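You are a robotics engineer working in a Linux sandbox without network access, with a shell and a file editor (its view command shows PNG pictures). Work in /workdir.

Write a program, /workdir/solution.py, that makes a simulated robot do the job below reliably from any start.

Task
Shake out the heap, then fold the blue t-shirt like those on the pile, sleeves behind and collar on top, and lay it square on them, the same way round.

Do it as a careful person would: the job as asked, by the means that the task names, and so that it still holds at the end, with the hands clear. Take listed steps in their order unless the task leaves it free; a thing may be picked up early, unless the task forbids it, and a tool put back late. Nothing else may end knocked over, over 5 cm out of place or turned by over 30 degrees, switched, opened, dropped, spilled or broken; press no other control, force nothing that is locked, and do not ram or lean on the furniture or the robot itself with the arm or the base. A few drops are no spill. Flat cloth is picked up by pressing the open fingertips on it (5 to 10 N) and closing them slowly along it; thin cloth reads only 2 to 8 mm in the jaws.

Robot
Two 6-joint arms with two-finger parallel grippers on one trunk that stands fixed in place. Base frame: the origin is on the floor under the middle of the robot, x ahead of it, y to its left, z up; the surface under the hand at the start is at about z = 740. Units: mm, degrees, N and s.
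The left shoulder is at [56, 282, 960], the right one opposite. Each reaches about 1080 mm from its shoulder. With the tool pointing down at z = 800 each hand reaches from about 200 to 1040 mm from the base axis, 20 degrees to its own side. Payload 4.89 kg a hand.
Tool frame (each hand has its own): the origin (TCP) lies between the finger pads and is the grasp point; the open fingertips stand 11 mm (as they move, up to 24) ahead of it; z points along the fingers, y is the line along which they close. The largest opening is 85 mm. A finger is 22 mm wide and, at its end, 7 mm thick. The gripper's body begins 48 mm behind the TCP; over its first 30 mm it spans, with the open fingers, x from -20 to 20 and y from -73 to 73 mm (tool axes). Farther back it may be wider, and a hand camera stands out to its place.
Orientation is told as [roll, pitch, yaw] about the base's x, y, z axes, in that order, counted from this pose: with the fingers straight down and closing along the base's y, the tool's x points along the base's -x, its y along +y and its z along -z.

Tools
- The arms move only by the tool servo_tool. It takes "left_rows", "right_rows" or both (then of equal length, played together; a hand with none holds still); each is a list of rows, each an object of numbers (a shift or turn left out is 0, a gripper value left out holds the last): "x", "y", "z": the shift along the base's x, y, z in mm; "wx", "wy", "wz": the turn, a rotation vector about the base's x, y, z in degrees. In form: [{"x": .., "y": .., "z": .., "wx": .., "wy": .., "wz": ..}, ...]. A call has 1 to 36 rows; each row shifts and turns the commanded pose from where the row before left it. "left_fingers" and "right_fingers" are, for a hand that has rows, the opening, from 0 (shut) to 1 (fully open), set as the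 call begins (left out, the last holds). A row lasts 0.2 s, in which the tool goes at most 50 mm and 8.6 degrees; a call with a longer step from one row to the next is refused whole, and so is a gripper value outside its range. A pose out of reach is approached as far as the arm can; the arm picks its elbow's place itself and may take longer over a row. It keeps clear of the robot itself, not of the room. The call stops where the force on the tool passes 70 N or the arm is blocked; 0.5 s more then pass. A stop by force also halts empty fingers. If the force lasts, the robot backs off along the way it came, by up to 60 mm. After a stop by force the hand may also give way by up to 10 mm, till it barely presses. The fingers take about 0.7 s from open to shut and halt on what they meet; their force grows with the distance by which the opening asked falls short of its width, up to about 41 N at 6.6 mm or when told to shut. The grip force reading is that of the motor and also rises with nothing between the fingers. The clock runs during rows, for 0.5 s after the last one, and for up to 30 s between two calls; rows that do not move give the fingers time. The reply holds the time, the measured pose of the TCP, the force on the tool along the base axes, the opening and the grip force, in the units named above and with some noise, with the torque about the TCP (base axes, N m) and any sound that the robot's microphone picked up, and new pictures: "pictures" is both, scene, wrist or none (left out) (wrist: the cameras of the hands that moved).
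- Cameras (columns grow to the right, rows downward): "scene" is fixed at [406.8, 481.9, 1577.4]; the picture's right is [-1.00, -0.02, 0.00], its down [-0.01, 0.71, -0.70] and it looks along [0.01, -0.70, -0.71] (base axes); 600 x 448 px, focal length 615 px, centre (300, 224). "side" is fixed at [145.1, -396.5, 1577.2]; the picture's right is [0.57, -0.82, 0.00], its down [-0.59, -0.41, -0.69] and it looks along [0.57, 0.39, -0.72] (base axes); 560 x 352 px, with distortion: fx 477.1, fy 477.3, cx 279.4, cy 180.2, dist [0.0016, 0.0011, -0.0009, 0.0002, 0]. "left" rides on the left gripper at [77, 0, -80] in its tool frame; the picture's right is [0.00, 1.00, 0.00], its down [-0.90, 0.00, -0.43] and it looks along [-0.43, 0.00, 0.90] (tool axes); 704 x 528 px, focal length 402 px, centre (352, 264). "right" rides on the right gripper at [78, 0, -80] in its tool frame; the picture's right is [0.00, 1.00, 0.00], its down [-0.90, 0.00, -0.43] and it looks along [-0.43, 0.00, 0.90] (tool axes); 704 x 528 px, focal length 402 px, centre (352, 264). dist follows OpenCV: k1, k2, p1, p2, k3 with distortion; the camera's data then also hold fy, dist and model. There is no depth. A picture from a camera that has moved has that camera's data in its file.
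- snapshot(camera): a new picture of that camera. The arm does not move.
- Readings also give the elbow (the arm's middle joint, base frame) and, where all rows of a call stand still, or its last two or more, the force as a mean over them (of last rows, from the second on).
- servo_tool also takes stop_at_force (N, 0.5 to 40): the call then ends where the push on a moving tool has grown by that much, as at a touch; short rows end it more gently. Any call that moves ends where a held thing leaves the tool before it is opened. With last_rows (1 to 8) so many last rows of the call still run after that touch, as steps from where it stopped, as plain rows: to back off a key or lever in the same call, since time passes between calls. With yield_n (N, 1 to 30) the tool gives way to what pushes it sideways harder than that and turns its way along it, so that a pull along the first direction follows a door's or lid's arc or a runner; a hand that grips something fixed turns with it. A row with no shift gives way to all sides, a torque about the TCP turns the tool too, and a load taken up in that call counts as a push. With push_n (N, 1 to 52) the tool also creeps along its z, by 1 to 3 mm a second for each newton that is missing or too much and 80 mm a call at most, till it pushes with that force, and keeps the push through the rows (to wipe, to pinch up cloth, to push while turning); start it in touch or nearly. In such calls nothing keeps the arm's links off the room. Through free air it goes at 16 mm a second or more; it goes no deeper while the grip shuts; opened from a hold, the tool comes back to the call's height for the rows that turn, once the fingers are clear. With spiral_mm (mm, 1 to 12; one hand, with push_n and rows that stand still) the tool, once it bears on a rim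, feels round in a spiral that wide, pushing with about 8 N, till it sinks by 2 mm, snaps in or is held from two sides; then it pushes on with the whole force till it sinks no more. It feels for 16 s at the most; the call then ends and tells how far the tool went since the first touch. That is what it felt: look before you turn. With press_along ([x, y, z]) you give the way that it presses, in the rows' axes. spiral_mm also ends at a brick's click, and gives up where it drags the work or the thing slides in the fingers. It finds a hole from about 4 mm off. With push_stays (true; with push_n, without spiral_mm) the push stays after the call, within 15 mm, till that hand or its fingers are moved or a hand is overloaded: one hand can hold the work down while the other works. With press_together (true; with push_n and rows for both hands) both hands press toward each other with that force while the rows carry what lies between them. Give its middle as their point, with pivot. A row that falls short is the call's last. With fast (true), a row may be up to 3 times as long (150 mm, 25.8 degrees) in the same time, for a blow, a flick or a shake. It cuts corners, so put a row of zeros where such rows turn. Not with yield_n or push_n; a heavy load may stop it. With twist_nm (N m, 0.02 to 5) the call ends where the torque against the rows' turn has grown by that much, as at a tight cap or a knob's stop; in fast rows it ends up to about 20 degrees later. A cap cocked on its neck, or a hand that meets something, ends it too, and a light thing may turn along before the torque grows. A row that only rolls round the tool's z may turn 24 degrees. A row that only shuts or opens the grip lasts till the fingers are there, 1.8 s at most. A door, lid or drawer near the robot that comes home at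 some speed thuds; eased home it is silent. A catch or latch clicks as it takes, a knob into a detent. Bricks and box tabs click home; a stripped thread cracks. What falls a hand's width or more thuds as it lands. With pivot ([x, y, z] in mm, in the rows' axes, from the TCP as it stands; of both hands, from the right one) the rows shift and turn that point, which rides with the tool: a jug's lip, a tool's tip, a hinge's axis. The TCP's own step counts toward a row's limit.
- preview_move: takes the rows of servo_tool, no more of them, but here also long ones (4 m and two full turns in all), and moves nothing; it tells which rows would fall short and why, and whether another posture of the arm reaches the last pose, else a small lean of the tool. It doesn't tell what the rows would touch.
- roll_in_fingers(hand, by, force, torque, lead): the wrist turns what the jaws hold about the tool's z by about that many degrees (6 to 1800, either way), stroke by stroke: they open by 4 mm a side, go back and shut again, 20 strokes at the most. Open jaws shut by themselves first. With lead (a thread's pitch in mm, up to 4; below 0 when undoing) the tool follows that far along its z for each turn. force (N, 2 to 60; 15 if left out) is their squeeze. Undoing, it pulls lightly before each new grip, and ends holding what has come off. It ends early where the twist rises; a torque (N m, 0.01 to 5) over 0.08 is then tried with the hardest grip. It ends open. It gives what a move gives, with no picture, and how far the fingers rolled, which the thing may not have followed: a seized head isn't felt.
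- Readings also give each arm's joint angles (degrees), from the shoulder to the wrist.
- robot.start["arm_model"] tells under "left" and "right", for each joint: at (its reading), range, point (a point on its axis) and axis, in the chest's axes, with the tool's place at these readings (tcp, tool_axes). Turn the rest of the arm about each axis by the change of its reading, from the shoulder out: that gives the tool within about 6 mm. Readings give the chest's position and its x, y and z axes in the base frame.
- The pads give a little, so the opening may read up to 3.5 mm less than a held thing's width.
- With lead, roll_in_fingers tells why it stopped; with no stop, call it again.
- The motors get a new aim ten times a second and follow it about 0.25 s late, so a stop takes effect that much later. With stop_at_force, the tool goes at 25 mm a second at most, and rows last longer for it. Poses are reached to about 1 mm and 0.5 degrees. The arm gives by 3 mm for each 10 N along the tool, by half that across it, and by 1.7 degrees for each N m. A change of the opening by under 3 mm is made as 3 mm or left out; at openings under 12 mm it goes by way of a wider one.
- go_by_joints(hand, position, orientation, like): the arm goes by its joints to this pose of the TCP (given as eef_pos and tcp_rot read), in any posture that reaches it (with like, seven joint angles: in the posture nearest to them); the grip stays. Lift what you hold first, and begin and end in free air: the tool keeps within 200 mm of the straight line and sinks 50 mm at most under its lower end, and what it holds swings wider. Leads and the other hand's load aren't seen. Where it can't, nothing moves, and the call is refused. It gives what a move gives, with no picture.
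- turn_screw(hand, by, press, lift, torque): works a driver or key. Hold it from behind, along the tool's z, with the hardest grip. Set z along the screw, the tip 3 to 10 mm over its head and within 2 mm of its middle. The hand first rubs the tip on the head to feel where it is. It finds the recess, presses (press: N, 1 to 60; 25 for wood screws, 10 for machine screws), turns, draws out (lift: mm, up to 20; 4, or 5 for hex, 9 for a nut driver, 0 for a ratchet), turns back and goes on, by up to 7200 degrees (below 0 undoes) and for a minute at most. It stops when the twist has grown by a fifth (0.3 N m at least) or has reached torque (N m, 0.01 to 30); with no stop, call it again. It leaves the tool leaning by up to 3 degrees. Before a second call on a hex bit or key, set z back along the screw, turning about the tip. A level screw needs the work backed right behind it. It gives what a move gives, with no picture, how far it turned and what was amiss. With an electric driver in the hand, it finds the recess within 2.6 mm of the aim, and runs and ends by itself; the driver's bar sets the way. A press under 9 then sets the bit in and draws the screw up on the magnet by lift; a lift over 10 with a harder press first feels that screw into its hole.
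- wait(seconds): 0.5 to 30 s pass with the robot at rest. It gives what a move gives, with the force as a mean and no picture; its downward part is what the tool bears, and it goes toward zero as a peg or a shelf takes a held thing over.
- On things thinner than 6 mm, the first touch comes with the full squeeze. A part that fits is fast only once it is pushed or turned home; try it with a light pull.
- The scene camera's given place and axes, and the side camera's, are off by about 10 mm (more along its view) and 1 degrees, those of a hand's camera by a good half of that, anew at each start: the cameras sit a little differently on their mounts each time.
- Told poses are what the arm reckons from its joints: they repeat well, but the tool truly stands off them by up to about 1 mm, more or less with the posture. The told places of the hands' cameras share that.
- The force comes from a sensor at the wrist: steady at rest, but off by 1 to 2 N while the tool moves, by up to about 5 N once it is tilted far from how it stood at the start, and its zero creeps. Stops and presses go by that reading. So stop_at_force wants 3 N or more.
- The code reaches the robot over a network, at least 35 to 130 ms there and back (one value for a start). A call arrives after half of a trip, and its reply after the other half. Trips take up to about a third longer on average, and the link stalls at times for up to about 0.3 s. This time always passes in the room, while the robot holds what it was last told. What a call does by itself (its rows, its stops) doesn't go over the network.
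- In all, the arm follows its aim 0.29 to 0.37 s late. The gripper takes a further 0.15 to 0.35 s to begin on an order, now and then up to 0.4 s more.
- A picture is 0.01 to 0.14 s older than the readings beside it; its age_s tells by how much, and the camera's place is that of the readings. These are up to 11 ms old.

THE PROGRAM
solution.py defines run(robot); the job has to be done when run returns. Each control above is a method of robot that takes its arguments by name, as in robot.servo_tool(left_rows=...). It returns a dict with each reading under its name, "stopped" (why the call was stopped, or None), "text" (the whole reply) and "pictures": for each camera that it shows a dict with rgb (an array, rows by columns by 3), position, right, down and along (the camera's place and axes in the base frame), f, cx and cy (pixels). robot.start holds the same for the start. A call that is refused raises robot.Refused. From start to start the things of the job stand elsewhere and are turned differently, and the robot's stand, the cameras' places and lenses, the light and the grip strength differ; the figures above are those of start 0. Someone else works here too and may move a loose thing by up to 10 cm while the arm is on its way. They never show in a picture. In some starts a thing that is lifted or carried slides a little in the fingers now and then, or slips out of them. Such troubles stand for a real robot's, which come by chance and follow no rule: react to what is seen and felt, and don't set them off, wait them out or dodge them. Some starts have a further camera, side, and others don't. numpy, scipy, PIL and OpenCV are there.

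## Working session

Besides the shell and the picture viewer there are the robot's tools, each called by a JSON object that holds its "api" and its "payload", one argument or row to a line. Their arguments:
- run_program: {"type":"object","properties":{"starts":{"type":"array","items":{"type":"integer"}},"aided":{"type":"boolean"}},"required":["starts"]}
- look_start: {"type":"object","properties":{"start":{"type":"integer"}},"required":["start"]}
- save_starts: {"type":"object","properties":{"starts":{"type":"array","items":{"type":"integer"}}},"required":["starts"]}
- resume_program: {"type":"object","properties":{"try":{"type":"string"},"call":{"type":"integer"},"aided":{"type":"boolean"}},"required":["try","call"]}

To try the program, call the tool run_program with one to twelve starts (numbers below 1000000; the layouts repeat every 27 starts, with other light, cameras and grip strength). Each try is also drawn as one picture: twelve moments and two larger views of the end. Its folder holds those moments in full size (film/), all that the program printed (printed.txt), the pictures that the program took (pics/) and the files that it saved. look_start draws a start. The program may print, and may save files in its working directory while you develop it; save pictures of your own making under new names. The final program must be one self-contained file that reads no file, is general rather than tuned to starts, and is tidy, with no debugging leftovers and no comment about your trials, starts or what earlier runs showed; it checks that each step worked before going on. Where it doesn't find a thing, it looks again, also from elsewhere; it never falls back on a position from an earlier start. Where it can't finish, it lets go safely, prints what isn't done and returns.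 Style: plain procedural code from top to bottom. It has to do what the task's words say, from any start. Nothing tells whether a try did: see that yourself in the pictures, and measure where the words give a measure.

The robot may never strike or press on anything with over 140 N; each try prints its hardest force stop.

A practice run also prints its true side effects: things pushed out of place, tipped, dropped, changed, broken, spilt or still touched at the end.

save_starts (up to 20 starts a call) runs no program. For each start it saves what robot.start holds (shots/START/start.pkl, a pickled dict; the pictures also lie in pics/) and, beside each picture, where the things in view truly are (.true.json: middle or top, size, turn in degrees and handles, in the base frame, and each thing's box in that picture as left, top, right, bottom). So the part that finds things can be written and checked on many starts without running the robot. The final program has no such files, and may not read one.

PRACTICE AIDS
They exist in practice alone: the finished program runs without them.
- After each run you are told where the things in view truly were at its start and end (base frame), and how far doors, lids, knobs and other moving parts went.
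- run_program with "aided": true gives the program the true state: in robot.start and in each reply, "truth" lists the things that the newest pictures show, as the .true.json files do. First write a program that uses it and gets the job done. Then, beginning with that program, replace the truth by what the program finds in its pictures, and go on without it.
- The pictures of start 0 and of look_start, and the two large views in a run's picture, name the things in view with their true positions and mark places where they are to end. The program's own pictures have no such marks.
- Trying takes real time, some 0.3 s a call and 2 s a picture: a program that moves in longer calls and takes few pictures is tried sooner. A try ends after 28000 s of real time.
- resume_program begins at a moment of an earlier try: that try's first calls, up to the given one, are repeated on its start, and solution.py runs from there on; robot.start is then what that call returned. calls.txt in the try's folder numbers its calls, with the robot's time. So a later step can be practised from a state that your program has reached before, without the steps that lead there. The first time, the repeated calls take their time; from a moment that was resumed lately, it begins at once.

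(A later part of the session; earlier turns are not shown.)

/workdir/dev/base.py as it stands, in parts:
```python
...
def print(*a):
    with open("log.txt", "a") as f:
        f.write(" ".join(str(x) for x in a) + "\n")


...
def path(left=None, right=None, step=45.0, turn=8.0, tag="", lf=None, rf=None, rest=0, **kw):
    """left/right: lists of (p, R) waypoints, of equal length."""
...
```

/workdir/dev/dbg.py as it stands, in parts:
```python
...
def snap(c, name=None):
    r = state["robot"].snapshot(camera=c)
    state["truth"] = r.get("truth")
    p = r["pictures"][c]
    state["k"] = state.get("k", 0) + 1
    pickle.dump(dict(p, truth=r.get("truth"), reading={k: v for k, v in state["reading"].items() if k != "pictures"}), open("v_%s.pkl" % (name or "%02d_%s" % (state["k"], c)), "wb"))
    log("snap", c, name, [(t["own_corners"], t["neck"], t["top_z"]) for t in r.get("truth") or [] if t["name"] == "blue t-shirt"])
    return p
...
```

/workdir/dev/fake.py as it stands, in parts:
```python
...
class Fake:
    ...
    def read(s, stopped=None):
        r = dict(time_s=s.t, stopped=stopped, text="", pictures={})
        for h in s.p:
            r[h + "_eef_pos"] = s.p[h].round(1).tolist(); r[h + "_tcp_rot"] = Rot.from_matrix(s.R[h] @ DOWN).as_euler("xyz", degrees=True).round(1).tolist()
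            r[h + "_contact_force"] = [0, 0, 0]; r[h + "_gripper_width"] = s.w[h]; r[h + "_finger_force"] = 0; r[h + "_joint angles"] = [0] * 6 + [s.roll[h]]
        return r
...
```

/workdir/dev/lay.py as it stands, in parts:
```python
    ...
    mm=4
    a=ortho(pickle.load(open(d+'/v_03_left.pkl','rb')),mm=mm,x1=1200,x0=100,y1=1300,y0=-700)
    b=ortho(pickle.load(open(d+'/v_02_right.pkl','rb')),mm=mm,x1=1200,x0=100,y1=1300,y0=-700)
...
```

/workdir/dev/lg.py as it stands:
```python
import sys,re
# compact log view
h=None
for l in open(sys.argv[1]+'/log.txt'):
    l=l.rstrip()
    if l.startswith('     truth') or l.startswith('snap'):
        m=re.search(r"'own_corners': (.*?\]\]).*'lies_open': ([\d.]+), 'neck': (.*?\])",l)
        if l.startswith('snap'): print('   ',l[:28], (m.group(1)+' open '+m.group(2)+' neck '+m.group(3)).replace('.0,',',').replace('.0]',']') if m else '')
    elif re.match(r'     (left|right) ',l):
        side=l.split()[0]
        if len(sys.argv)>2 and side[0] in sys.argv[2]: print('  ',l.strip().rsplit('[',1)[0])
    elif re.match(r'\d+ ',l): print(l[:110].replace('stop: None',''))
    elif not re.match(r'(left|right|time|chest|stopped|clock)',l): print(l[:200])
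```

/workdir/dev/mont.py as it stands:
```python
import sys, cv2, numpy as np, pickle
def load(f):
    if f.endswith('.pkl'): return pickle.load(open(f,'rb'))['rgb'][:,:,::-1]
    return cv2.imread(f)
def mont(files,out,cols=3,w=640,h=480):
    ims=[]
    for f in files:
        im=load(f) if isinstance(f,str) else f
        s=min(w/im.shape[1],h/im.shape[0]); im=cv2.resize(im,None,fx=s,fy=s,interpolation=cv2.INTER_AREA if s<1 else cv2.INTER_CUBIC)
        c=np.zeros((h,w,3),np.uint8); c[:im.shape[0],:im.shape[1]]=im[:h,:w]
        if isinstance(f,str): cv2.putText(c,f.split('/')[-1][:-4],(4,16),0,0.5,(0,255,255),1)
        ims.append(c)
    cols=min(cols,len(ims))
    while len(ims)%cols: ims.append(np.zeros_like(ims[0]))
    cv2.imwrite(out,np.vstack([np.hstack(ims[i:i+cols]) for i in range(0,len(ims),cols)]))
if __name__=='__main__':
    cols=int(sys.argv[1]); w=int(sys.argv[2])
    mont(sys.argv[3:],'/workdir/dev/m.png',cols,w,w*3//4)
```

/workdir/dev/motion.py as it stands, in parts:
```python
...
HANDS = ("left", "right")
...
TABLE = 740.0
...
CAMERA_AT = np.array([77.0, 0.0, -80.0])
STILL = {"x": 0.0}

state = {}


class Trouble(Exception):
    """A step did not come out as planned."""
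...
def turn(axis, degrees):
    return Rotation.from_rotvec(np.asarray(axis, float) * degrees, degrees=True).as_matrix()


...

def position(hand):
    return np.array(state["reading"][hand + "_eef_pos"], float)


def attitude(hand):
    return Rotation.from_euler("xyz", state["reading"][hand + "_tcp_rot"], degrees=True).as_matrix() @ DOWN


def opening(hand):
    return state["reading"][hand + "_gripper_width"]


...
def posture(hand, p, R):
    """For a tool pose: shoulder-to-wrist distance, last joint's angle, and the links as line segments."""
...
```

View /workdir/dev/m.png

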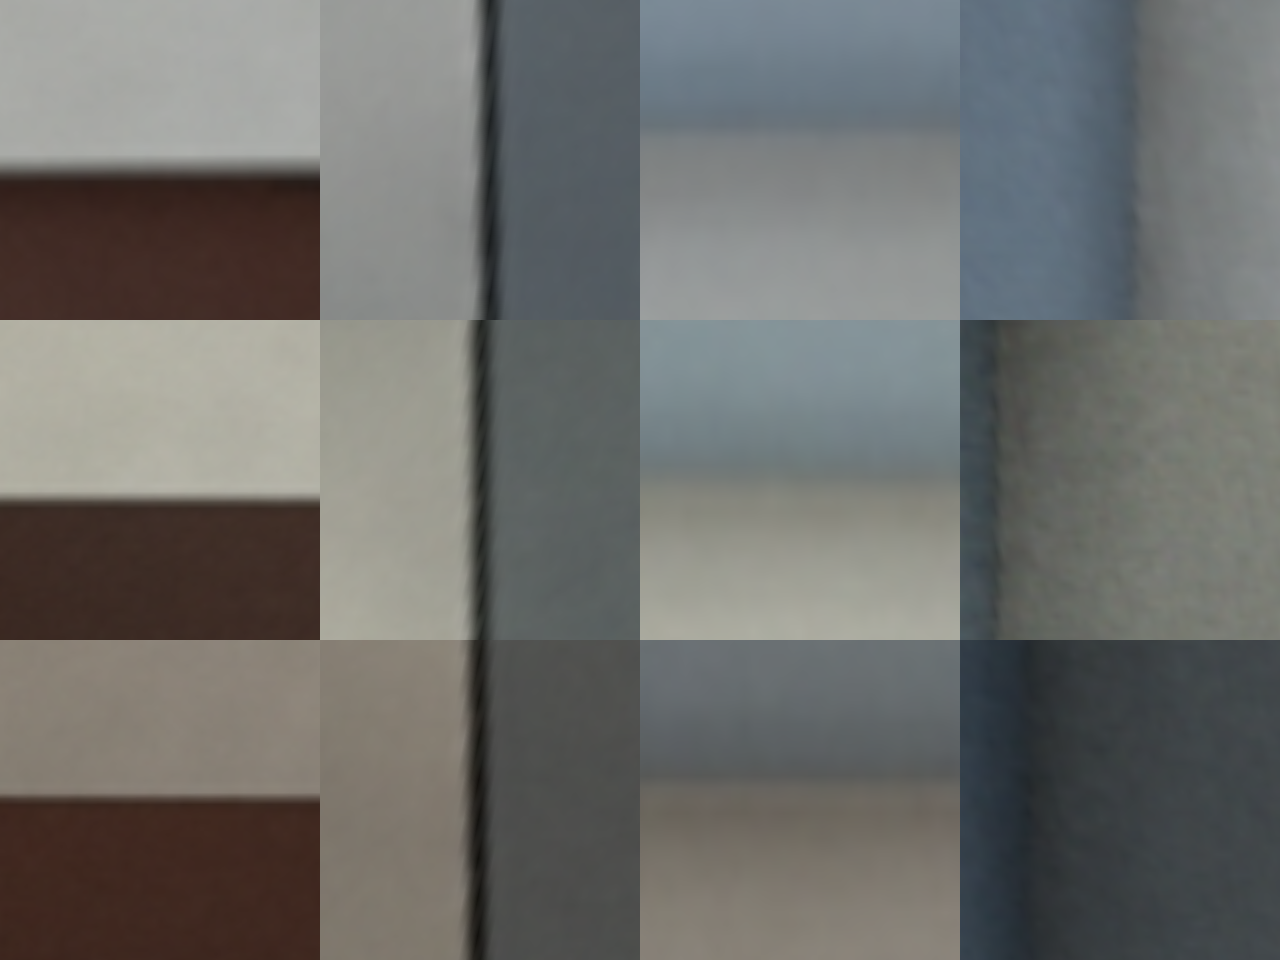

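```bash
cd /workdir; cat > dev/see.py <<'E'
# ---------------------------------------------------------------- pictures

def take(hand):
    """A picture of a hand's camera, with the parts of it that the robot itself does not cover."""
    picture = state["robot"].snapshot(camera=hand)["pictures"][hand]
    view = {"hand": hand, "rgb": cv2.GaussianBlur(picture["rgb"].astype(np.float32), (0, 0), 0.7),
            "eye": np.array(picture["position"]), "axes": np.stack([picture[k] for k in ("right", "down", "along")], 1),
            "f": picture["f"], "centre": np.array([picture["cx"], picture["cy"]]) - 0.5}
    free = np.zeros(view["rgb"].shape[:2], np.uint8)
    free[3:305, 3:-3] = 1
    free[305:-3, 250:440] = opening(hand) > 80
    for arm in HANDS:
        links = posture(arm, position(arm), attitude(arm))[2]
        for k in range(3, 6) if arm == hand else range(7):
            pixels, depths = project(view, np.linspace(*links[k], 12))
            for pixel, depth in zip(pixels[depths > 120], depths[depths > 120]):
                cv2.circle(free, tuple(map(int, pixel)), int(view["f"] * (55 if k in (0, 6) else 85) / depth), 0, -1)
    view["free"] = free
    return view


def camera(view):
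    """Where the camera stood and how, with its mount's error taken out."""
    error = state["mount"][view["hand"]]
    return view["eye"] + view["axes"] @ error[:3], view["axes"] @ turn(error[3:], 1)


def project(view, points):
    eye, axes = camera(view)
    local = (points - eye) @ axes
    return view["centre"] + view["f"] * local[..., :2] / np.maximum(local[..., 2:], 1), local[..., 2]


def rays(view, pixels):
    eye, axes = camera(view)
    return eye, np.insert((pixels - view["centre"]) / view["f"], 2, 1, axis=-1) @ axes.T


def sample(view, points):
    """The colours that a view shows at a grid of points, and which of the points it shows."""
    pixels = project(view, points)[0].astype(np.float32)
    colours = cv2.remap(view["rgb"], pixels, None, cv2.INTER_LINEAR) + 3
    return colours / state["white"][view["hand"]], cv2.remap(view["free"], pixels, None, cv2.INTER_NEAREST) > 0


def blueness(colours):
    return (colours[..., 2] - colours[..., 0]) / (colours[..., 2] + colours[..., 0])


def white_of(views):
    """The table's colour in one camera: the commonest tint among the bright pixels."""
    pixels = np.concatenate([v["rgb"][v["free"] > 0][::7] for v in views]) + 3
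    pixels = pixels[(pixels[:, 1] > np.percentile(pixels[:, 1], 60)) & (pixels.max(1) < 253)]
    tints = blueness(pixels)
    counts, bins = np.histogram(tints, 60, (-0.15, 0.15))
    return np.median(pixels[abs(tints - bins[ndimage.uniform_filter1d(counts, 3).argmax()]) < 0.012], 0)


def plane(z):
    return np.dstack([*np.meshgrid(*GRID, indexing="ij"), np.full((len(GRID[0]), len(GRID[1])), z)])


def spots_of(cells):
    return np.array([GRID[0][0], GRID[1][0]]) + CELL * np.asarray(cells, float)


def cell_of(spot):
    return tuple(np.rint((np.asarray(spot)[..., :2] - spots_of([0, 0])) / CELL).astype(int).T)


def top_view(views, z):
    """The plane at height z, each cell from the view that looks down on it most steeply, and the cells seen."""
    points = plane(z)
    colours, best = np.ones(points.shape, np.float32), np.full(points.shape[:2], np.inf)
    for view in views:
        shown, seen = sample(view, points)
        slant = np.linalg.norm(points[..., :2] - view["eye"][:2], axis=-1) / (view["eye"][2] - z)
        better = seen & (slant < best)
        colours[better], best[better] = shown[better], slant[better]
    return colours, best < 1.6


def disc(radius):
    return cv2.getStructuringElement(cv2.MORPH_ELLIPSE, (2 * int(radius / CELL) + 1,) * 2)


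def opened(mask, radius):
    return cv2.morphologyEx(mask.astype(np.uint8), cv2.MORPH_OPEN, disc(radius)) > 0


def patches(mask):
    """The connected parts of a mask, largest first."""
    count, labels, stats, _ = cv2.connectedComponentsWithStats(mask.astype(np.uint8), connectivity=4)
    return [labels == k for k in 1 + np.argsort(-stats[1:, cv2.CC_STAT_AREA])[:4]]


# ---------------------------------------------------------------- the table

def rough_table(views):
    """The table top as front, right, back and left edge, to a centimetre or two."""
    colours, seen = top_view(views, TABLE)
    colours = cv2.blur(colours, (3, 3))
    tint = blueness(colours)
    top = patches(opened(seen & (abs(tint) < 0.04) & (colours[..., 1] > 0.3), 10))
    if not top:
        raise Trouble("no table in sight")
    spans = [axis[top[0].sum(1 - k) * CELL > 60][[0, -1]] for k, axis in enumerate(GRID)]
    return np.array(spans).T.ravel()


def edge_pixels(view, edges, side):
    """Where a view shows one side of the table top."""
    axis, outward = side % 2, 1 if side > 1 else -1
    if (view["eye"][axis] - edges[side]) * outward > 0:
        return np.zeros((0, 2))
    steps = np.arange(-30, 30, 0.5)
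    stations = np.arange(edges[1 - axis] + 40, edges[3 - axis] - 40, 3.0)
    points = np.full((len(stations), len(steps), 3), TABLE)
    points[..., axis], points[..., 1 - axis] = edges[side] + outward * steps, stations[:, None]
    colours, seen = sample(view, points)
    colours = cv2.GaussianBlur(colours, (0, 0), 2)
    change = np.gradient(blueness(colours), axis=1) if side > 1 else -np.gradient(colours[..., 1], axis=1)
    found = change[:, 16:-16].argmax(1) + 16
    index = np.arange(len(stations))
    inside = np.maximum.accumulate(abs(blueness(colours)), axis=1)[index, found - 14]
    good = seen.all(1) & (inside < 0.08) & (change[index, found] > (0.004 if side > 1 else 0.012))
    return project(view, points[index, found][good][::4])[0]


def fit_table(views, edges):
    """Fit the table's edges and both cameras' mount errors to the edges in all views."""
    marks = [(view, side, edge_pixels(view, edges, side)) for view in views for side in range(4)]
    marks = [mark for mark in marks if len(mark[2]) > 4]

    def misfit(guess):
        state["mount"] = {"left": guess[:6], "right": guess[6:12]}
        misses = [guess[:12] / np.tile([5, 5, 5, 0.5, 0.5, 0.5], 2), (guess[12:16] - edges) / 30, guess[16:]]
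        for view, side, pixels in marks:
            eye, ways = rays(view, pixels)
            depths = (TABLE - eye[2]) / ways[:, 2]
            spots = (eye + ways * depths[:, None]) @ turn(Z, guess[16])
            misses.append((spots[:, side % 2] - guess[12 + side]) * 400 / depths)
        return np.concatenate(misses)

    guess = np.concatenate([state["mount"]["left"], state["mount"]["right"], edges, [0]])
    fit = least_squares(misfit, guess, loss="soft_l1", x_scale="jac", max_nfev=25)
    misfit(fit.x)
    state["fit"] = fit
    return fit.x[12:16]


E
python3 - <<'E'
import re
s=open('/workdir/dev/motion.py').read()
s=s.replace('STILL = {"x": 0.0}\n','STILL = {"x": 0.0}\nCELL = 2.0\nGRID = np.arange(0, 1400, CELL), np.arange(-900, 1400, CELL)\n')
open('/workdir/dev/motion.py','w').write(s)
E
cat > dev/off.py <<'E'
"""offline helpers: load module, build views from saved pictures"""
import pickle, sys, glob, json, numpy as np, cv2
sys.path.insert(0,'/workdir/dev')
from mont import mont
LAY={0:(215,-450),1:(245,-580),2:(400,-615),3:(395,-420),4:(505,-325),5:(452,-585),6:(340,-280),7:(350,30),8:(448,-155),9:(295,-528),10:(408,-430),11:(445,-545),12:(445,-370),13:(398,-320),14:(243,-380),15:(495,-495),16:(405,-328),17:(295,-130),18:(548,-467),19:(195,-527),20:(445,-530),21:(288,-643),23:(300,-120),25:(492,-515),26:(365,-75)}
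def load(*files):
    g={}
    exec("".join(open('/workdir/dev/'+f+'.py').read() for f in files),g)
    g['state'].update(mount={h:np.zeros(6) for h in g['HANDS']})
    return g
class Replay:
    def __init__(s,p): s.p=p
    def snapshot(s,camera): return {"pictures":{camera:s.p}}
def view(g,f,hand=None):
    p=pickle.load(open(f,'rb'))
    hand=hand or p.get('hand') or ('left' if f.endswith(('left.pkl','_l.pkl')) else 'right')
    g['state'].update(robot=Replay(p),reading=p['reading'])
    v=g['take'](hand); v['truth']=p.get('truth'); return v
def show(g,colours,box,marks=(),lines=(),text='',seen=None,zoom=1):
    im=np.clip(colours[...,::-1]*190,0,255).astype(np.uint8).copy()
    if seen is not None: im[~seen]//=3
    a=g['cell_of']([box[0],box[1]]); b=g['cell_of']([box[2],box[3]])
    a=np.maximum(a,0); im=np.ascontiguousarray(im[a[0]:b[0],a[1]:b[1]][::-1,::-1]); b=a+im.shape[:2]
    im=cv2.resize(im,None,fx=zoom,fy=zoom,interpolation=cv2.INTER_CUBIC)
    def px(p):
        c=(np.asarray(p,float)[...,:2]-g['spots_of']([0,0]))/g['CELL']
        return np.rint(np.stack([(b[1]-0.5-c[...,1])*zoom,(b[0]-0.5-c[...,0])*zoom],-1)).astype(np.int32)
    for l in lines: cv2.polylines(im,[px(l)],True,(0,255,0),1)
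    for name,p in marks:
        q=tuple(map(int,px(p))); col=(0,0,255) if name[:1].isupper() else (0,255,255)
        cv2.circle(im,q,2,col,-1); cv2.putText(im,name,(q[0]+4,q[1]),0,0.4,col,1)
    cv2.putText(im,str(text),(3,14),0,0.5,(0,0,255),1)
    return im
def truth(s):
    return json.load(open(glob.glob('/workdir/shots/%d/pics/*scene.true.json'%(s%27))[0]))['things']
E
cat > dev/t1.py <<'E'
from off import *
import time
g=load('motion','see'); st=g['state']; ims=[]
for r in sorted(glob.glob('/workdir/runs/00[56]_start*'),key=lambda s:int(s.split('start')[1])):
    s=int(r.split('start')[1]); st['mount']={h:np.zeros(6) for h in g['HANDS']}
    V=[view(g,f) for f in sorted(glob.glob(r+'/v_0*pkl'))]
    t=time.process_time()
    st['white']={h:g['white_of']([v for v in V if v['hand']==h]) for h in g['HANDS']}
    e=g['rough_table'](V); t1=time.process_time()-t
    e2=g['fit_table'](V,e); e3=g['fit_table'](V,e2)
    f=st['fit']
    print(s,LAY[s],e,e3.round(1),(e3[2:]-e3[:2]).round(1),'rms %.2f n %d'%(np.sqrt(np.mean(f.fun**2)),len(f.fun)),f.x[:12].round(1),f.x[16].round(2),'%.1f %.1f'%(t1,time.process_time()-t))
    c,seen=g['top_view'](V,743)
    T=[t for t in truth(s) if t['name']=='blue t-shirt']
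    if T:
        t=T[0]; m=t['centre']
        ims.append(show(g,c,(m[0]-200,m[1]-200,m[0]+200,m[1]+200),[(n,p) for n,p in zip('DCAB',t['own_corners'])],text=s,seen=seen,zoom=1.5))
mont(ims,'/workdir/dev/m.png',6,300,300)
E
cd dev; python3 t1.py
```

```text
1 (245, -580) [ 240. -580.  958.  650.] [ 251.4 -569.6  952.5  650.2] [ 701.1 1219.8] rms 0.23 n 481 [-3.1 -3.4 -9.4  0.2 -0.1  0.   3.7  3.2  9.8 -0.2 -0.   0. ] -0.13 0.5 0.7
2 (400, -615) [ 390. -616. 1110.  590.] [ 390.  -615.1 1088.6  590.5] [ 698.6 1205.6] rms 0.22 n 257 [-0.7 -2.3  5.9 -0.2  0.1 -0.1 -0.5 -1.6  4.6  0.7 -0.3 -0. ] 0.11 0.4 0.5
3 (395, -420) [ 392. -424. 1108.  788.] [ 392.  -424.  1094.4  799. ] [ 702.4 1222.9] rms 0.20 n 295 [ 5.1 -1.8  3.3  0.4  0.3  0.6 -1.2  2.4 -5.4 -0.2 -0.1 -0.1] -0.02 0.4 0.5
4 (505, -325) [ 490. -330. 1204.  896.] [ 490.  -321.  1199.   900.7] [ 709.  1221.7] rms 0.18 n 292 [ 4.3  3.5 -2.2  0.1 -0.3 -0.1  1.9 -0.  -5.8  0.4  0.1  0. ] -0.13 0.4 0.5
5 (452, -585) [ 450. -584. 1152.  654.] [ 450.  -570.6 1149.4  645.5] [ 699.4 1216.1] rms 0.24 n 250 [-3.4  2.6 -7.6  0.2 -0.5 -0.4  4.2  1.5 -5.   0.3  0.5  0.2] 0.05 0.4 0.5
6 (340, -280) [ 332. -280. 1044.  948.] [ 332.  -274.1 1039.4  944.1] [ 707.4 1218.2] rms 0.21 n 321 [-1.9 -1.   5.9 -0.7  0.  -0.2 -1.8 -1.6  1.1  0.2  0.2  0.2] -0.06 0.4 0.6
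7 (350, 30) [ 346.   30. 1042. 1248.] [ 346.    27.2 1048.7 1244.8] [ 702.7 1217.6] rms 0.22 n 189 [ 2.6  3.1 -3.2 -0.1 -0.3 -0.5 -0.3 -2.   0.7  0.5 -0.   0. ] -0.16 0.4 0.5
8 (448, -155) [ 444. -182. 1166. 1060.] [ 444.  -176.4 1153.4 1056.9] [ 709.4 1233.3] rms 0.24 n 203 [-1.   0.4 -0.7  0.4 -0.1 -0.2  0.6 -2.1  7.1  0.3 -0.   0.2] -0.15 0.4 0.5
9 (295, -528) [ 290. -530.  998.  694.] [ 295.7 -522.   995.5  698. ] [ 699.8 1220. ] rms 0.17 n 587 [ 2.1  1.1 -0.3 -0.4 -0.2  0.5 -1.2 -2.8  3.9 -0.   0.1 -0.2] -0.07 0.4 0.6
10 (408, -430) [ 406. -432. 1114.  764.] [ 406.  -430.9 1105.4  789.1] [ 699.4 1220. ] rms 0.26 n 296 [ 0.5  0.4 -9.3 -0.1  1.  -0.1 -1.2  2.4 -1.3  0.5  0.   0.3] 0.12 0.4 0.6
11 (445, -545) [ 446. -544. 1160.  704.] [ 446.  -526.  1144.7  695.3] [ 698.7 1221.3] rms 0.24 n 283 [-3.4 -1.6  9.8  0.2 -0.2  0.3  5.7  1.1 -4.3  0.4  0.6  0. ] -0.02 0.4 0.5
12 (445, -370) [ 438. -380. 1160.  848.] [ 438.  -371.7 1145.8  845.3] [ 707.8 1216.9] rms 0.25 n 253 [ -1.2   2.8 -10.6  -0.4  -0.4   0.4  -0.6  -0.3   0.6   0.5  -0.1  -0.7] -0.1 0.4 0.7
13 (398, -320) [ 398. -322. 1104.  884.] [ 398.  -326.8 1098.7  885.9] [ 700.7 1212.7] rms 0.20 n 295 [-0.1 -2.3  4.1  0.1  0.2  0.2 -0.4 -1.6  8.8  0.  -0.6 -0.1] 0.24 0.5 0.6
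14 (243, -380) [ 240. -380.  942.  848.] [ 244.3 -366.6  942.4  850.4] [ 698.1 1217. ] rms 0.14 n 498 [ 2.6 -1.8  1.5 -0.1 -0.2 -0.   0.9 -0.8  6.2 -0.1  0.3  0.4] -0.18 0.4 0.6
15 (495, -495) [ 484. -492. 1196.  740.] [ 484.  -476.1 1193.9  744. ] [ 709.9 1220.1] rms 0.21 n 286 [ 3.   1.7  5.8 -0.2 -0.  -0.2  0.1 -2.6 -2.5  0.   0.9  0.4] -0.0 0.4 0.5
16 (405, -328) [ 400. -328. 1114.  910.] [ 400.  -322.7 1105.4  892.1] [ 705.4 1214.8] rms 0.22 n 255 [ -0.8   0.5  -1.    0.2  -0.8  -0.3   2.6   2.3 -11.4  -0.1   0.1  -0. ] 0.0 0.5 0.6
17 (295, -130) [ 294. -126.  992. 1098.] [ 298.2 -124.8  997.7 1095.6] [ 699.5 1220.4] rms 0.15 n 531 [-0.9 -1.8 -1.6 -0.3 -0.3  0.1  3.5  2.4  0.4 -0.  -0.2 -0.2] 0.04 0.4 0.5
18 (548, -467) [ 534. -468. 1238.  742.] [ 534.  -472.7 1241.6  741.7] [ 707.6 1214.4] rms 0.28 n 213 [  2.5   0.2   6.   -0.4  -0.2  -0.1   0.4  -0.1 -12.8   0.3  -0.4   0.1] -0.06 0.4 0.5
19 (195, -527) [ 206. -524.  888.  680.] [ 206.  -519.2  900.5  694.2] [ 694.5 1213.4] rms 0.22 n 325 [ 0.2  2.6 -4.3 -0.3  0.5  0.2 -1.5 -2.3  3.1 -0.7  0.4 -0.5] 0.03 0.4 0.5
20 (445, -530) [ 438. -530. 1144.  696.] [ 438.  -512.5 1140.1  698.9] [ 702.1 1211.4] rms 0.29 n 269 [-1.5 -1.  12.  -0.1  0.3 -0.1  9.8 -0.4 -2.4 -0.1  0.4 -0.5] -0.15 0.4 0.6
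21 (288, -643) [ 288. -640. 1008.  598.] [ 299.1 -618.9  995.2  595.9] [ 696.1 1214.7] rms 0.25 n 570 [-5.4 -7.4 -1.3  0.2  0.1  0.3  4.7  2.8 14.2 -0.2  0.4  0.2] -0.09 0.4 0.6
23 (300, -120) [ 290. -122.  996. 1094.] [ 299.7 -120.7  997.  1096.5] [ 697.3 1217.2] rms 0.20 n 526 [ 0.5  2.5  0.2 -0.4 -0.3  0.5 -1.2 -2.4 -0.5 -0.  -0.3  0.2] -0.11 0.5 0.7
25 (492, -515) [ 494. -516. 1196.  692.] [ 494.  -530.2 1203.7  694.1] [ 709.7 1224.3] rms 0.19 n 280 [-0.1  1.6 -5.8  0.1  0.   0.3 -4.9 -0.9  2.8 -0.3 -0.6  0.3] 0.14 0.4 0.5
26 (365, -75) [ 350.  -76. 1052. 1148.] [ 350.   -67.  1047.7 1155. ] [ 697.7 1222. ] rms 0.16 n 194 [ 0.1  0.4  0.4  0.2 -0.   0.  -1.7 -0.5 -0.3  0.1  0.1  0.3] -0.2 0.4 0.5
```

View /workdir/dev/m.png

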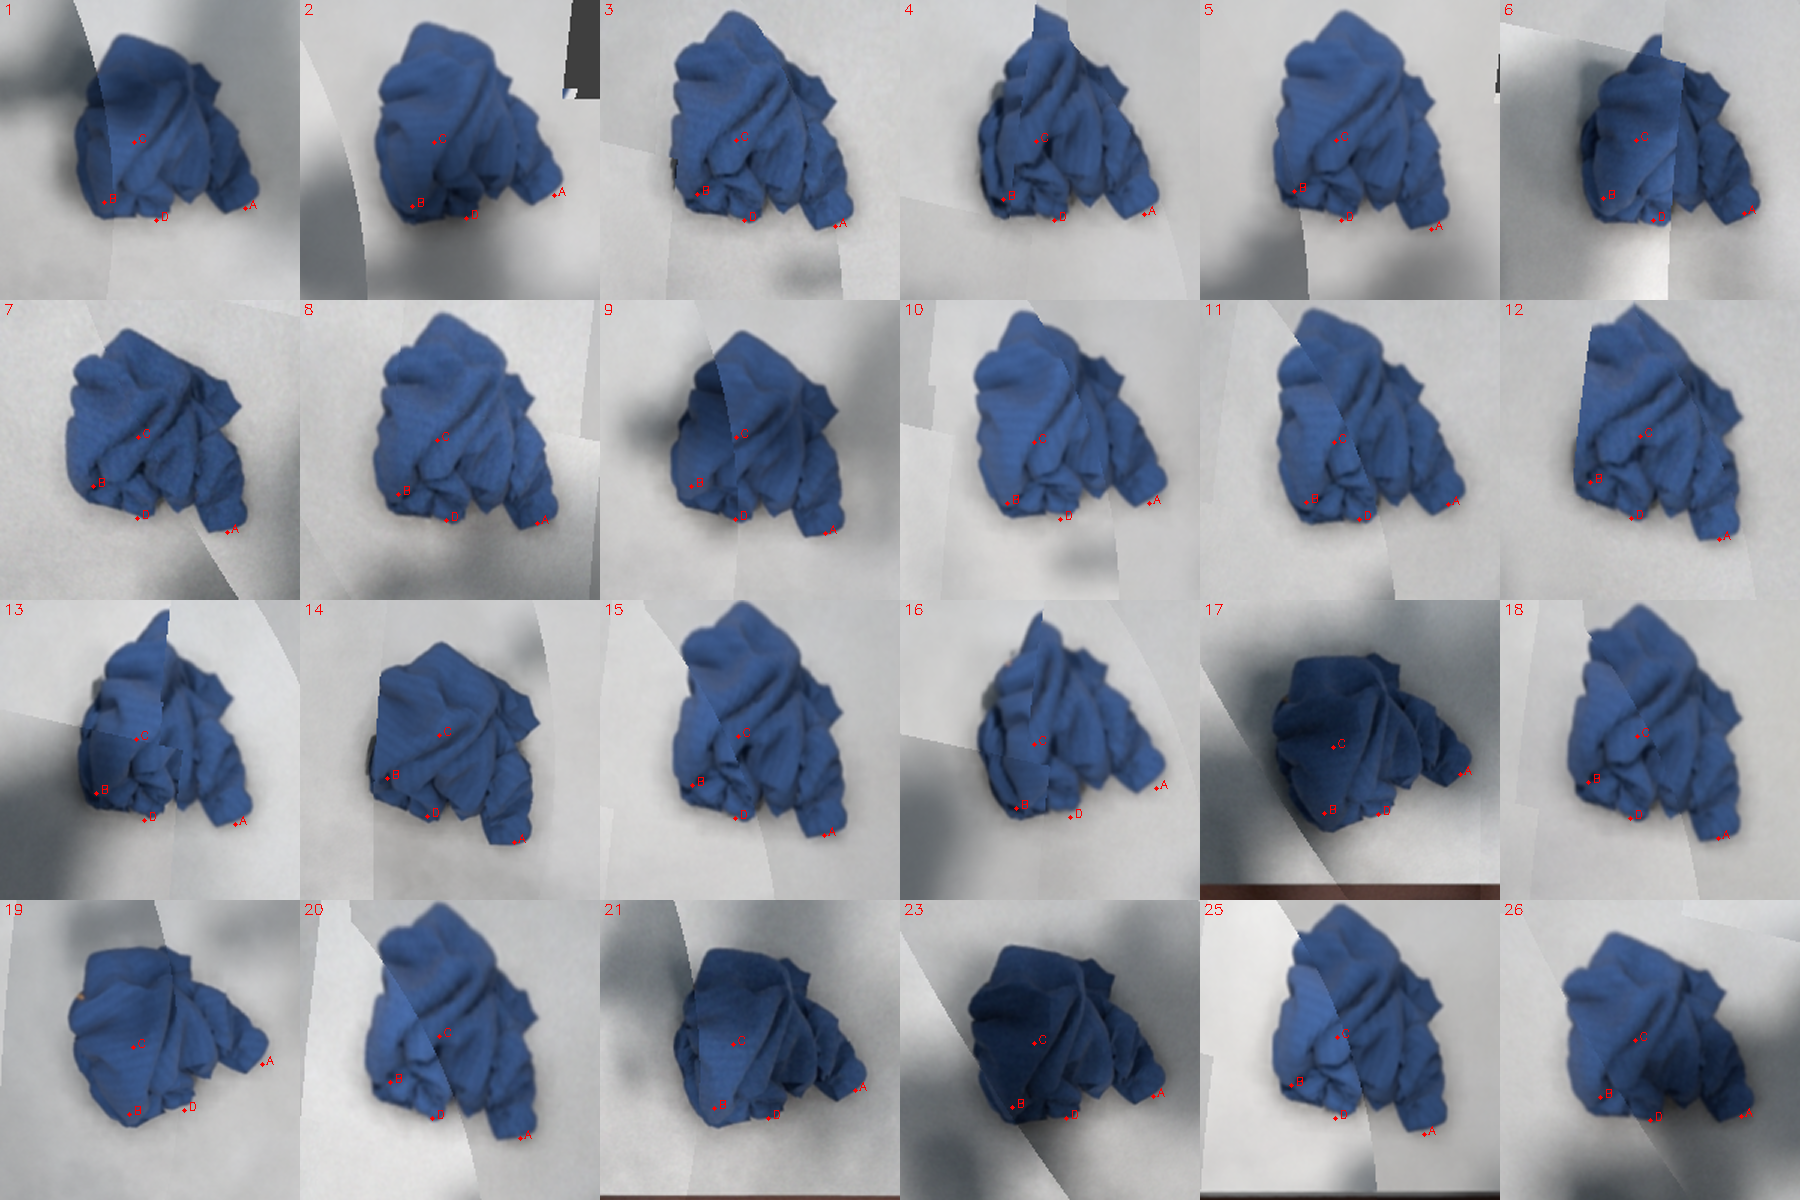

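```bash
cd /workdir; diff <(sed -n '/^def run/,$p' runs/011_start10/solution.py) /dev/null; python3 dev/lg.py runs/011_start10 | grep snap; python3 dev/lg.py runs/027_start10 lr | head -50; python3 dev/lg.py runs/009_start10 lr | head -40; cat runs/007_start10/printed.txt; python3 dev/lg.py runs/007_start10 r
```

```text
1,22d0
< def run(robot):
<     begin(robot)
<     V = rpy(0, 0, -90)
<     pinch2(([812, 245], V), ([935, -240], V))
<     path(left=arc([812, 245], [665, 245], 55, V), right=arc([935, -240], [540, -240], 130, V), step=30, tag="fold2")
<     path(left=[(None, None)], right=[(None, None)], lf=0.4, rf=0.4, rest=1)
<     park_look(name="a")
<     V = rpy(0, 0, 0)
<     go("right", [450, -450, 1100], V)
<     pinch2(([605, 247], V), None)
<     path(left=arc([605, 247], [600, -300], 120, V, n=8, z1=790), step=30, tag="fold3")
<     snap("scene"); snap("side")
<     fingers("left", 0.4)
<     park_look(name="b")
<     go("right", [450, -450, 1100], V)
<     pinch2(([598, -45], V), None, width=60)
<     snap("left")
<     path(left=[([598, -150, 1000], V), ([620, -150, 1200], V), ([800, 200, 1220], rpy(0, 0, -60)), ([900, 495, 1200], lean(-95, 20, 0))], tag="carry", step=35)
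<     snap("scene"); snap("side")
<     path(left=[([900, 495, 1160], lean(-95, 20, 0)), ([590, 520, 850], rpy(0, 0, -95)), ([560, 523, 815], rpy(0, 0, -95))], tag="lay", step=25)
<     fingers("left", 0.5)
<     park_look(yl=430, name="c")
    snap left a_l real=116 [{'na [[560, 259, 752], [648, 265, 762], [566, -245, 766], [634, -204, 745]] open 0.5 neck [593, -365, 742]
    snap right a_r real=116 [{'n [[560, 259, 752], [648, 265, 762], [566, -245, 766], [634, -204, 745]] open 0.5 neck [593, -365, 742]
    snap scene None real=193 [{' [[575, -214, 755], [632, -297, 794], [566, -260, 758], [635, -219, 745]] open 0.28 neck [592, -377, 742]
    snap side None real=194 [{'n [[575, -214, 755], [632, -297, 794], [566, -260, 758], [635, -219, 745]] open 0.28 neck [592, -377, 742]
    snap left b_l real=215 [{'na [[574, -213, 755], [631, -306, 787], [564, -259, 761], [635, -219, 745]] open 0.29 neck [592, -377, 742]
    snap right b_r real=216 [{'n [[574, -213, 755], [631, -306, 787], [564, -259, 761], [635, -219, 745]] open 0.29 neck [592, -377, 742]
    snap left None real=248 [{'n [[575, -194, 755], [628, -286, 786], [565, -242, 762], [637, -201, 745]] open 0.28 neck [592, -363, 742]
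    snap scene None real=272 [{' [[582, -176, 885], [644, -224, 797], [565, -187, 824], [632, -114, 920]] open 0.09 neck [622, -137, 816]
    snap side None real=273 [{'n [[584, -175, 884], [648, -221, 797], [567, -185, 824], [633, -112, 921]] open 0.09 neck [624, -135, 816]
    snap left c_l real=380 [{'na [[805, 540, 789], [829, 486, 781], [867, 539, 786], [786, 458, 817]] open 0.21 neck [869, 471, 795]
    snap right c_r real=381 [{'n [[805, 540, 789], [829, 486, 781], [867, 539, 786], [786, 458, 817]] open 0.21 neck [869, 471, 795]
1 start t=54.6 real=0 
   left [479.8, 250.3, 1349.8] [0.3, 4.9, 0.0] F [-0.2, 0.3, 0.0] w 85.1 0.2 
   right [479.6, -150.8, 1350.2] [0.0, 4.6, 0.2] F [0.4, 0.1, 0.4] w 84.9 0.2 
2 above t=58.6 real=6 
   left [489.7, 227.6, 782.0] [-0.1, 0.1, -39.9] F [-0.1, 0.9, 0.6] w 44.4 0.1 
   right [851.5, -83.6, 782.9] [-0.1, 0.2, -36.2] F [0.3, 0.8, 0.5] w 44.9 0.0 
3 touch t=60.2 real=14 stop: stopped in row 1 (left hand): the force on the tool changed by as much as was ask
   left [490.0, 227.6, 766.9] [-0.1, 0.1, -39.8] F [-0.5, 0.6, 3.2] w 44.4 0.2 
   right [851.5, -83.4, 782.5] [0.0, 0.2, -36.2] F [0.6, 0.4, 0.4] w 44.9 0.0 
4 touch t=62.0 real=25 stop: stopped in row 1 (right hand): the force on the tool changed by as much as was as
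   left [489.8, 227.4, 767.5] [-0.1, 0.1, -39.9] F [-0.3, 0.5, 1.2] w 44.4 0.3 
   right [851.0, -83.9, 764.3] [-0.1, 0.2, -36.2] F [0.5, 0.2, 1.9] w 44.9 0.2 
5 shut t=68.0 real=77 
   left [490.4, 227.7, 769.1] [0.1, -0.1, -39.9] F [0.8, -0.8, 6.8] w 4.8 43.0 
   right [851.0, -84.0, 766.4] [-0.3, -0.2, -36.2] F [-0.9, 0.1, 7.4] w 5.5 4.5 
6 lift t=71.7 real=104 
   left [699.8, 129.7, 1327.1] [10.7, -4.7, -90.1] F [0.0, -0.1, -0.3] w 4.4 42.9 
   right [699.9, -319.9, 1326.2] [4.0, 1.1, -90.0] F [0.4, 0.4, -0.1] w 3.2 42.8 
7 stretch t=74.2 real=117 stop: stopped in row 2 (left hand): the force on the tool changed by as much as was 
   left [699.7, 162.7, 1328.2] [10.7, -4.8, -90.5] F [-0.3, -2.0, -0.1] w 4.4 42.8 
   right [700.5, -353.2, 1329.4] [4.0, 1.2, -89.9] F [0.8, 2.5, 0.0] w 3.2 42.1 
8  t=75.1 real=122 
   left [699.8, 159.9, 1329.3] [10.7, -4.7, -90.5] F [0.0, -1.2, -0.3] w 4.4 42.7 
   right [700.2, -350.1, 1329.2] [4.0, 1.1, -89.9] F [0.7, 1.3, -0.2] w 3.2 42.4 
9 shake t=77.5 real=139 
   left [699.0, 159.6, 1328.8] [10.7, -4.7, -90.5] F [0.2, -0.4, -0.5] w 4.4 42.8 
   right [700.0, -349.3, 1328.7] [4.0, 0.9, -89.8] F [0.8, 1.3, -1.1] w 3.2 42.4 
    snap scene None real=140 [{' [[721, 234, 1195], [732, 98, 1006], [691, -233, 817], [722, -227, 1119]] open 0.11 neck [698, -369, 1175]
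    snap side None real=142 [{'n [[724, 236, 1196], [729, 98, 1006], [691, -234, 817], [724, -227, 1119]] open 0.11 neck [698, -369, 1175]
10 lay t=84.9 real=191 
   left [464.5, 159.2, 770.2] [40.6, 0.0, -90.3] F [2.0, -0.7, 6.4] w 4.4 42.8 
   right [471.8, -350.0, 773.1] [40.4, 0.0, -90.0] F [1.7, 1.8, -0.3] w 3.2 42.9 
    snap scene None real=193 [{' [[579, 259, 742], [786, 121, 748], [961, -229, 742], [666, -226, 746]] open 0.63 neck [610, -369, 742]
11  t=86.9 real=205 
   left [464.3, 159.2, 770.4] [40.6, 0.2, -90.3] F [0.9, 1.2, 1.7] w 21.6 0.1 
   right [471.8, -349.8, 773.1] [40.4, 0.1, -90.0] F [1.6, 0.0, -0.2] w 21.2 0.1 
12  t=87.9 real=209 
   left [449.2, 159.5, 781.3] [40.2, -0.1, -89.9] F [1.1, 1.1, 1.7] w 21.6 0.1 
   right [471.8, -349.8, 773.1] [40.4, 0.1, -90.0] F [1.6, -0.1, -0.6] w 21.2 0.0 
13 park t=91.9 real=216 
   left [480.4, 251.3, 1350.8] [-0.2, -0.3, 0.2] F [0.0, 0.9, -0.4] w 21.6 0.1 
   right [479.0, -149.7, 1349.6] [-0.3, -0.1, -0.1] F [0.4, 0.3, -0.3] w 21.2 0.1 
14  t=93.8 real=217 
   left [480.2, 250.8, 1350.8] [-0.2, -0.2, 0.2] F [-0.1, 0.2, -0.5] w 85.1 0.0 
   right [479.2, -149.6, 1349.7] [-0.2, -0.1, -0.2] F [0.2, 0.2, -0.6] w 85.1 0.1 
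    snap left a_l real=218 [{'na [[577, 260, 742], [786, 121, 748], [961, -229, 742], [666, -226, 746]] open 0.64 neck [610, -368, 742]
    snap right a_r real=219 [{'n [[577, 260, 742], [786, 121, 748], [961, -229, 742], [666, -226, 746]] open 0.64 neck [610, -368, 742]
1 start t=28.4 real=0 
   left [349.7, 350.0, 1300.1] [0.3, -54.9, -55.1] F [0.1, -0.7, 2.1] w 85.1 0.1 
   right [648.7, -100.6, 1736.4] [-66.2, -89.7, 85.9] F [3.4, -0.9, -3.1] w 3.9 8.7 
    snap left None real=1 [{'nam [[642, -137, 987], [742, -105, 1209], [658, -98, 1742], [751, -70, 1077]] open 0.06 neck [652, -160, 1410]
2  t=31.6 real=12 
   left [490.9, -10.2, 1044.4] [0.9, -80.1, -40.8] F [-0.6, 0.3, 2.1] w 85.1 0.0 
   right [649.0, -100.4, 1736.3] [-68.6, -89.7, 88.2] F [2.5, -0.8, -2.9] w 3.9 8.6 
    snap left None real=14 [{'na [[639, -136, 986], [742, -104, 1208], [659, -98, 1742], [753, -68, 1077]] open 0.06 neck [654, -163, 1410]
3  t=33.7 real=22 
   left [645.5, -141.7, 1006.3] [-2.4, -80.0, -37.6] F [-0.2, -0.2, 1.7] w 85.1 0.1 
   right [649.2, -100.4, 1736.2] [-66.8, -89.7, 86.4] F [2.7, -0.7, -3.1] w 3.9 8.3 
4 fingers t=36.4 real=33 
   left [645.8, -141.4, 1006.0] [-2.6, -80.0, -37.4] F [0.2, 0.0, 1.7] w 2.8 42.9 
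   right [649.2, -100.3, 1736.2] [-66.6, -89.7, 86.2] F [2.6, -0.4, -3.2] w 3.9 8.5 
    snap left None real=34 [{'na [[642, -138, 978], [742, -103, 1208], [659, -97, 1742], [751, -69, 1076]] open 0.06 neck [656, -163, 1410]
5 lift t=40.4 real=62 
   left [760.1, 228.9, 1329.6] [0.0, -20.1, -20.4] F [0.7, -0.3, -0.2] w 2.8 42.9 
   right [759.9, -450.9, 1329.3] [0.4, -19.9, 19.8] F [0.9, 1.0, -0.8] w 3.9 8.9 
6 stretch t=43.3 real=80 stop: stopped in row 2 (left hand): the force on the tool changed by as much as was a
   left [759.1, 275.3, 1330.0] [-0.1, -20.2, -20.3] F [0.3, -1.7, -0.2] w 2.8 42.9 
   right [759.8, -495.3, 1330.8] [0.4, -19.8, 19.7] F [1.1, 2.0, -1.1] w 3.9 9.0 
    snap scene None real=81 [{'n [[735, 284, 1320], [779, -22, 1029], [768, -493, 1323], [791, 60, 897]] open 0.11 neck [780, -293, 1006]
    snap side None real=83 [{'na [[735, 284, 1320], [778, -21, 1029], [768, -493, 1323], [791, 60, 897]] open 0.12 neck [780, -292, 1006]
7 lay t=48.3 real=113 
   left [480.5, 362.4, 790.7] [-0.2, 0.0, -0.2] F [0.0, -2.3, -0.2] w 2.8 42.8 
   right [480.7, -400.0, 790.2] [0.1, -0.3, 0.1] F [0.8, 2.7, 0.0] w 3.9 8.6 
8  t=50.4 real=127 
   left [480.8, 362.7, 790.7] [-0.2, 0.0, 0.0] F [-0.1, 0.1, -0.1] w 50.8 0.1 
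   right [480.3, -400.4, 789.1] [-0.1, 0.0, 0.2] F [0.4, 0.0, 0.1] w 50.8 0.0 
9  t=54.3 real=138 
   left [479.6, 250.3, 1349.8] [0.3, 4.8, 0.0] F [0.0, 0.5, -0.2] w 85.1 0.2 
   right [479.9, -150.7, 1349.9] [-0.1, 4.5, 0.2] F [0.6, 0.3, 0.3] w 84.9 0.0 
    snap left None real=139 [{'n [[461, 375, 742], [739, 64, 743], [479, -406, 756], [898, 148, 744]] open 0.66 neck [788, -206, 742]
    snap right None real=140 [{' [[461, 375, 742], [739, 64, 743], [479, -406, 756], [898, 148, 744]] open 0.66 neck [788, -206, 742]
1 start t=0.0 real=0 
   right [636.8, -236.1, 1064.2] [0.0, 0.0, 0.0] F [0.0, 0.0, 0.0] w 85.1 0.0 
2  t=2.3 real=1 
   right [636.8, -236.0, 1064.3] [0.0, -0.1, 0.0] F [0.7, 0.0, -0.4] w 85.1 0.0 
3 above t=3.9 real=2 
   right [603.6, -158.6, 929.4] [-0.2, 0.2, -28.3] F [0.4, 0.1, 0.0] w 50.4 0.0 
4 down t=5.2 real=4 
   right [603.7, -158.4, 800.2] [0.0, 0.0, -28.7] F [0.3, 0.0, 0.5] w 50.4 0.1 
5 touch t=7.7 real=16 stop: stopped in row 2 (right hand): the force on the tool changed by as much as was ask
   right [604.6, -158.0, 765.4] [0.3, -0.2, -28.2] F [0.5, -0.1, 1.8] w 50.4 0.1 
6 press t=8.8 real=21 
   right [604.4, -158.2, 764.7] [0.5, -0.3, -28.2] F [0.1, -0.1, 5.9] w 50.4 0.4 
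7 shut t=14.8 real=53 
   right [604.7, -157.4, 767.9] [0.4, -0.4, -28.5] F [1.5, 0.7, 7.0] w 3.9 9.9 
    snap right None real=55 [{'n [[576, -51, 744], [681, -21, 742], [605, -159, 758], [598, 20, 741]] open 0.12 neck [783, -64, 744]
8 lift t=20.7 real=87 
   right [648.8, -100.4, 1736.5] [-55.5, -89.7, 75.1] F [2.8, -1.0, -3.0] w 3.9 8.6 
9  t=22.3 real=94 
   right [649.0, -100.6, 1736.1] [-67.1, -89.7, 86.8] F [2.9, -1.1, -2.8] w 3.9 9.6 
    snap left None real=96 [{'na [[633, -128, 990], [744, -109, 1210], [658, -98, 1740], [758, -68, 1080]] open 0.07 neck [660, -166, 1413]
    snap scene None real=97 [{'n [[630, -130, 990], [742, -109, 1210], [658, -98, 1740], [756, -69, 1080]] open 0.07 neck [658, -165, 1413]
10 shake t=26.8 real=116 
   right [648.5, -100.7, 1736.6] [-64.3, -89.7, 84.0] F [3.1, -1.2, -3.1] w 3.9 8.7 
11  t=28.4 real=122 
   right [648.7, -100.7, 1736.6] [-66.2, -89.7, 85.9] F [3.4, -0.9, -3.1] w 3.9 9.3 
    snap left None real=123 [{'n [[642, -137, 987], [742, -105, 1209], [658, -98, 1742], [751, -70, 1077]] open 0.06 neck [652, -160, 1410]
    snap scene None real=124 [{' [[643, -137, 987], [742, -105, 1209], [658, -98, 1742], [751, -70, 1077]] open 0.06 neck [652, -160, 1410]
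```

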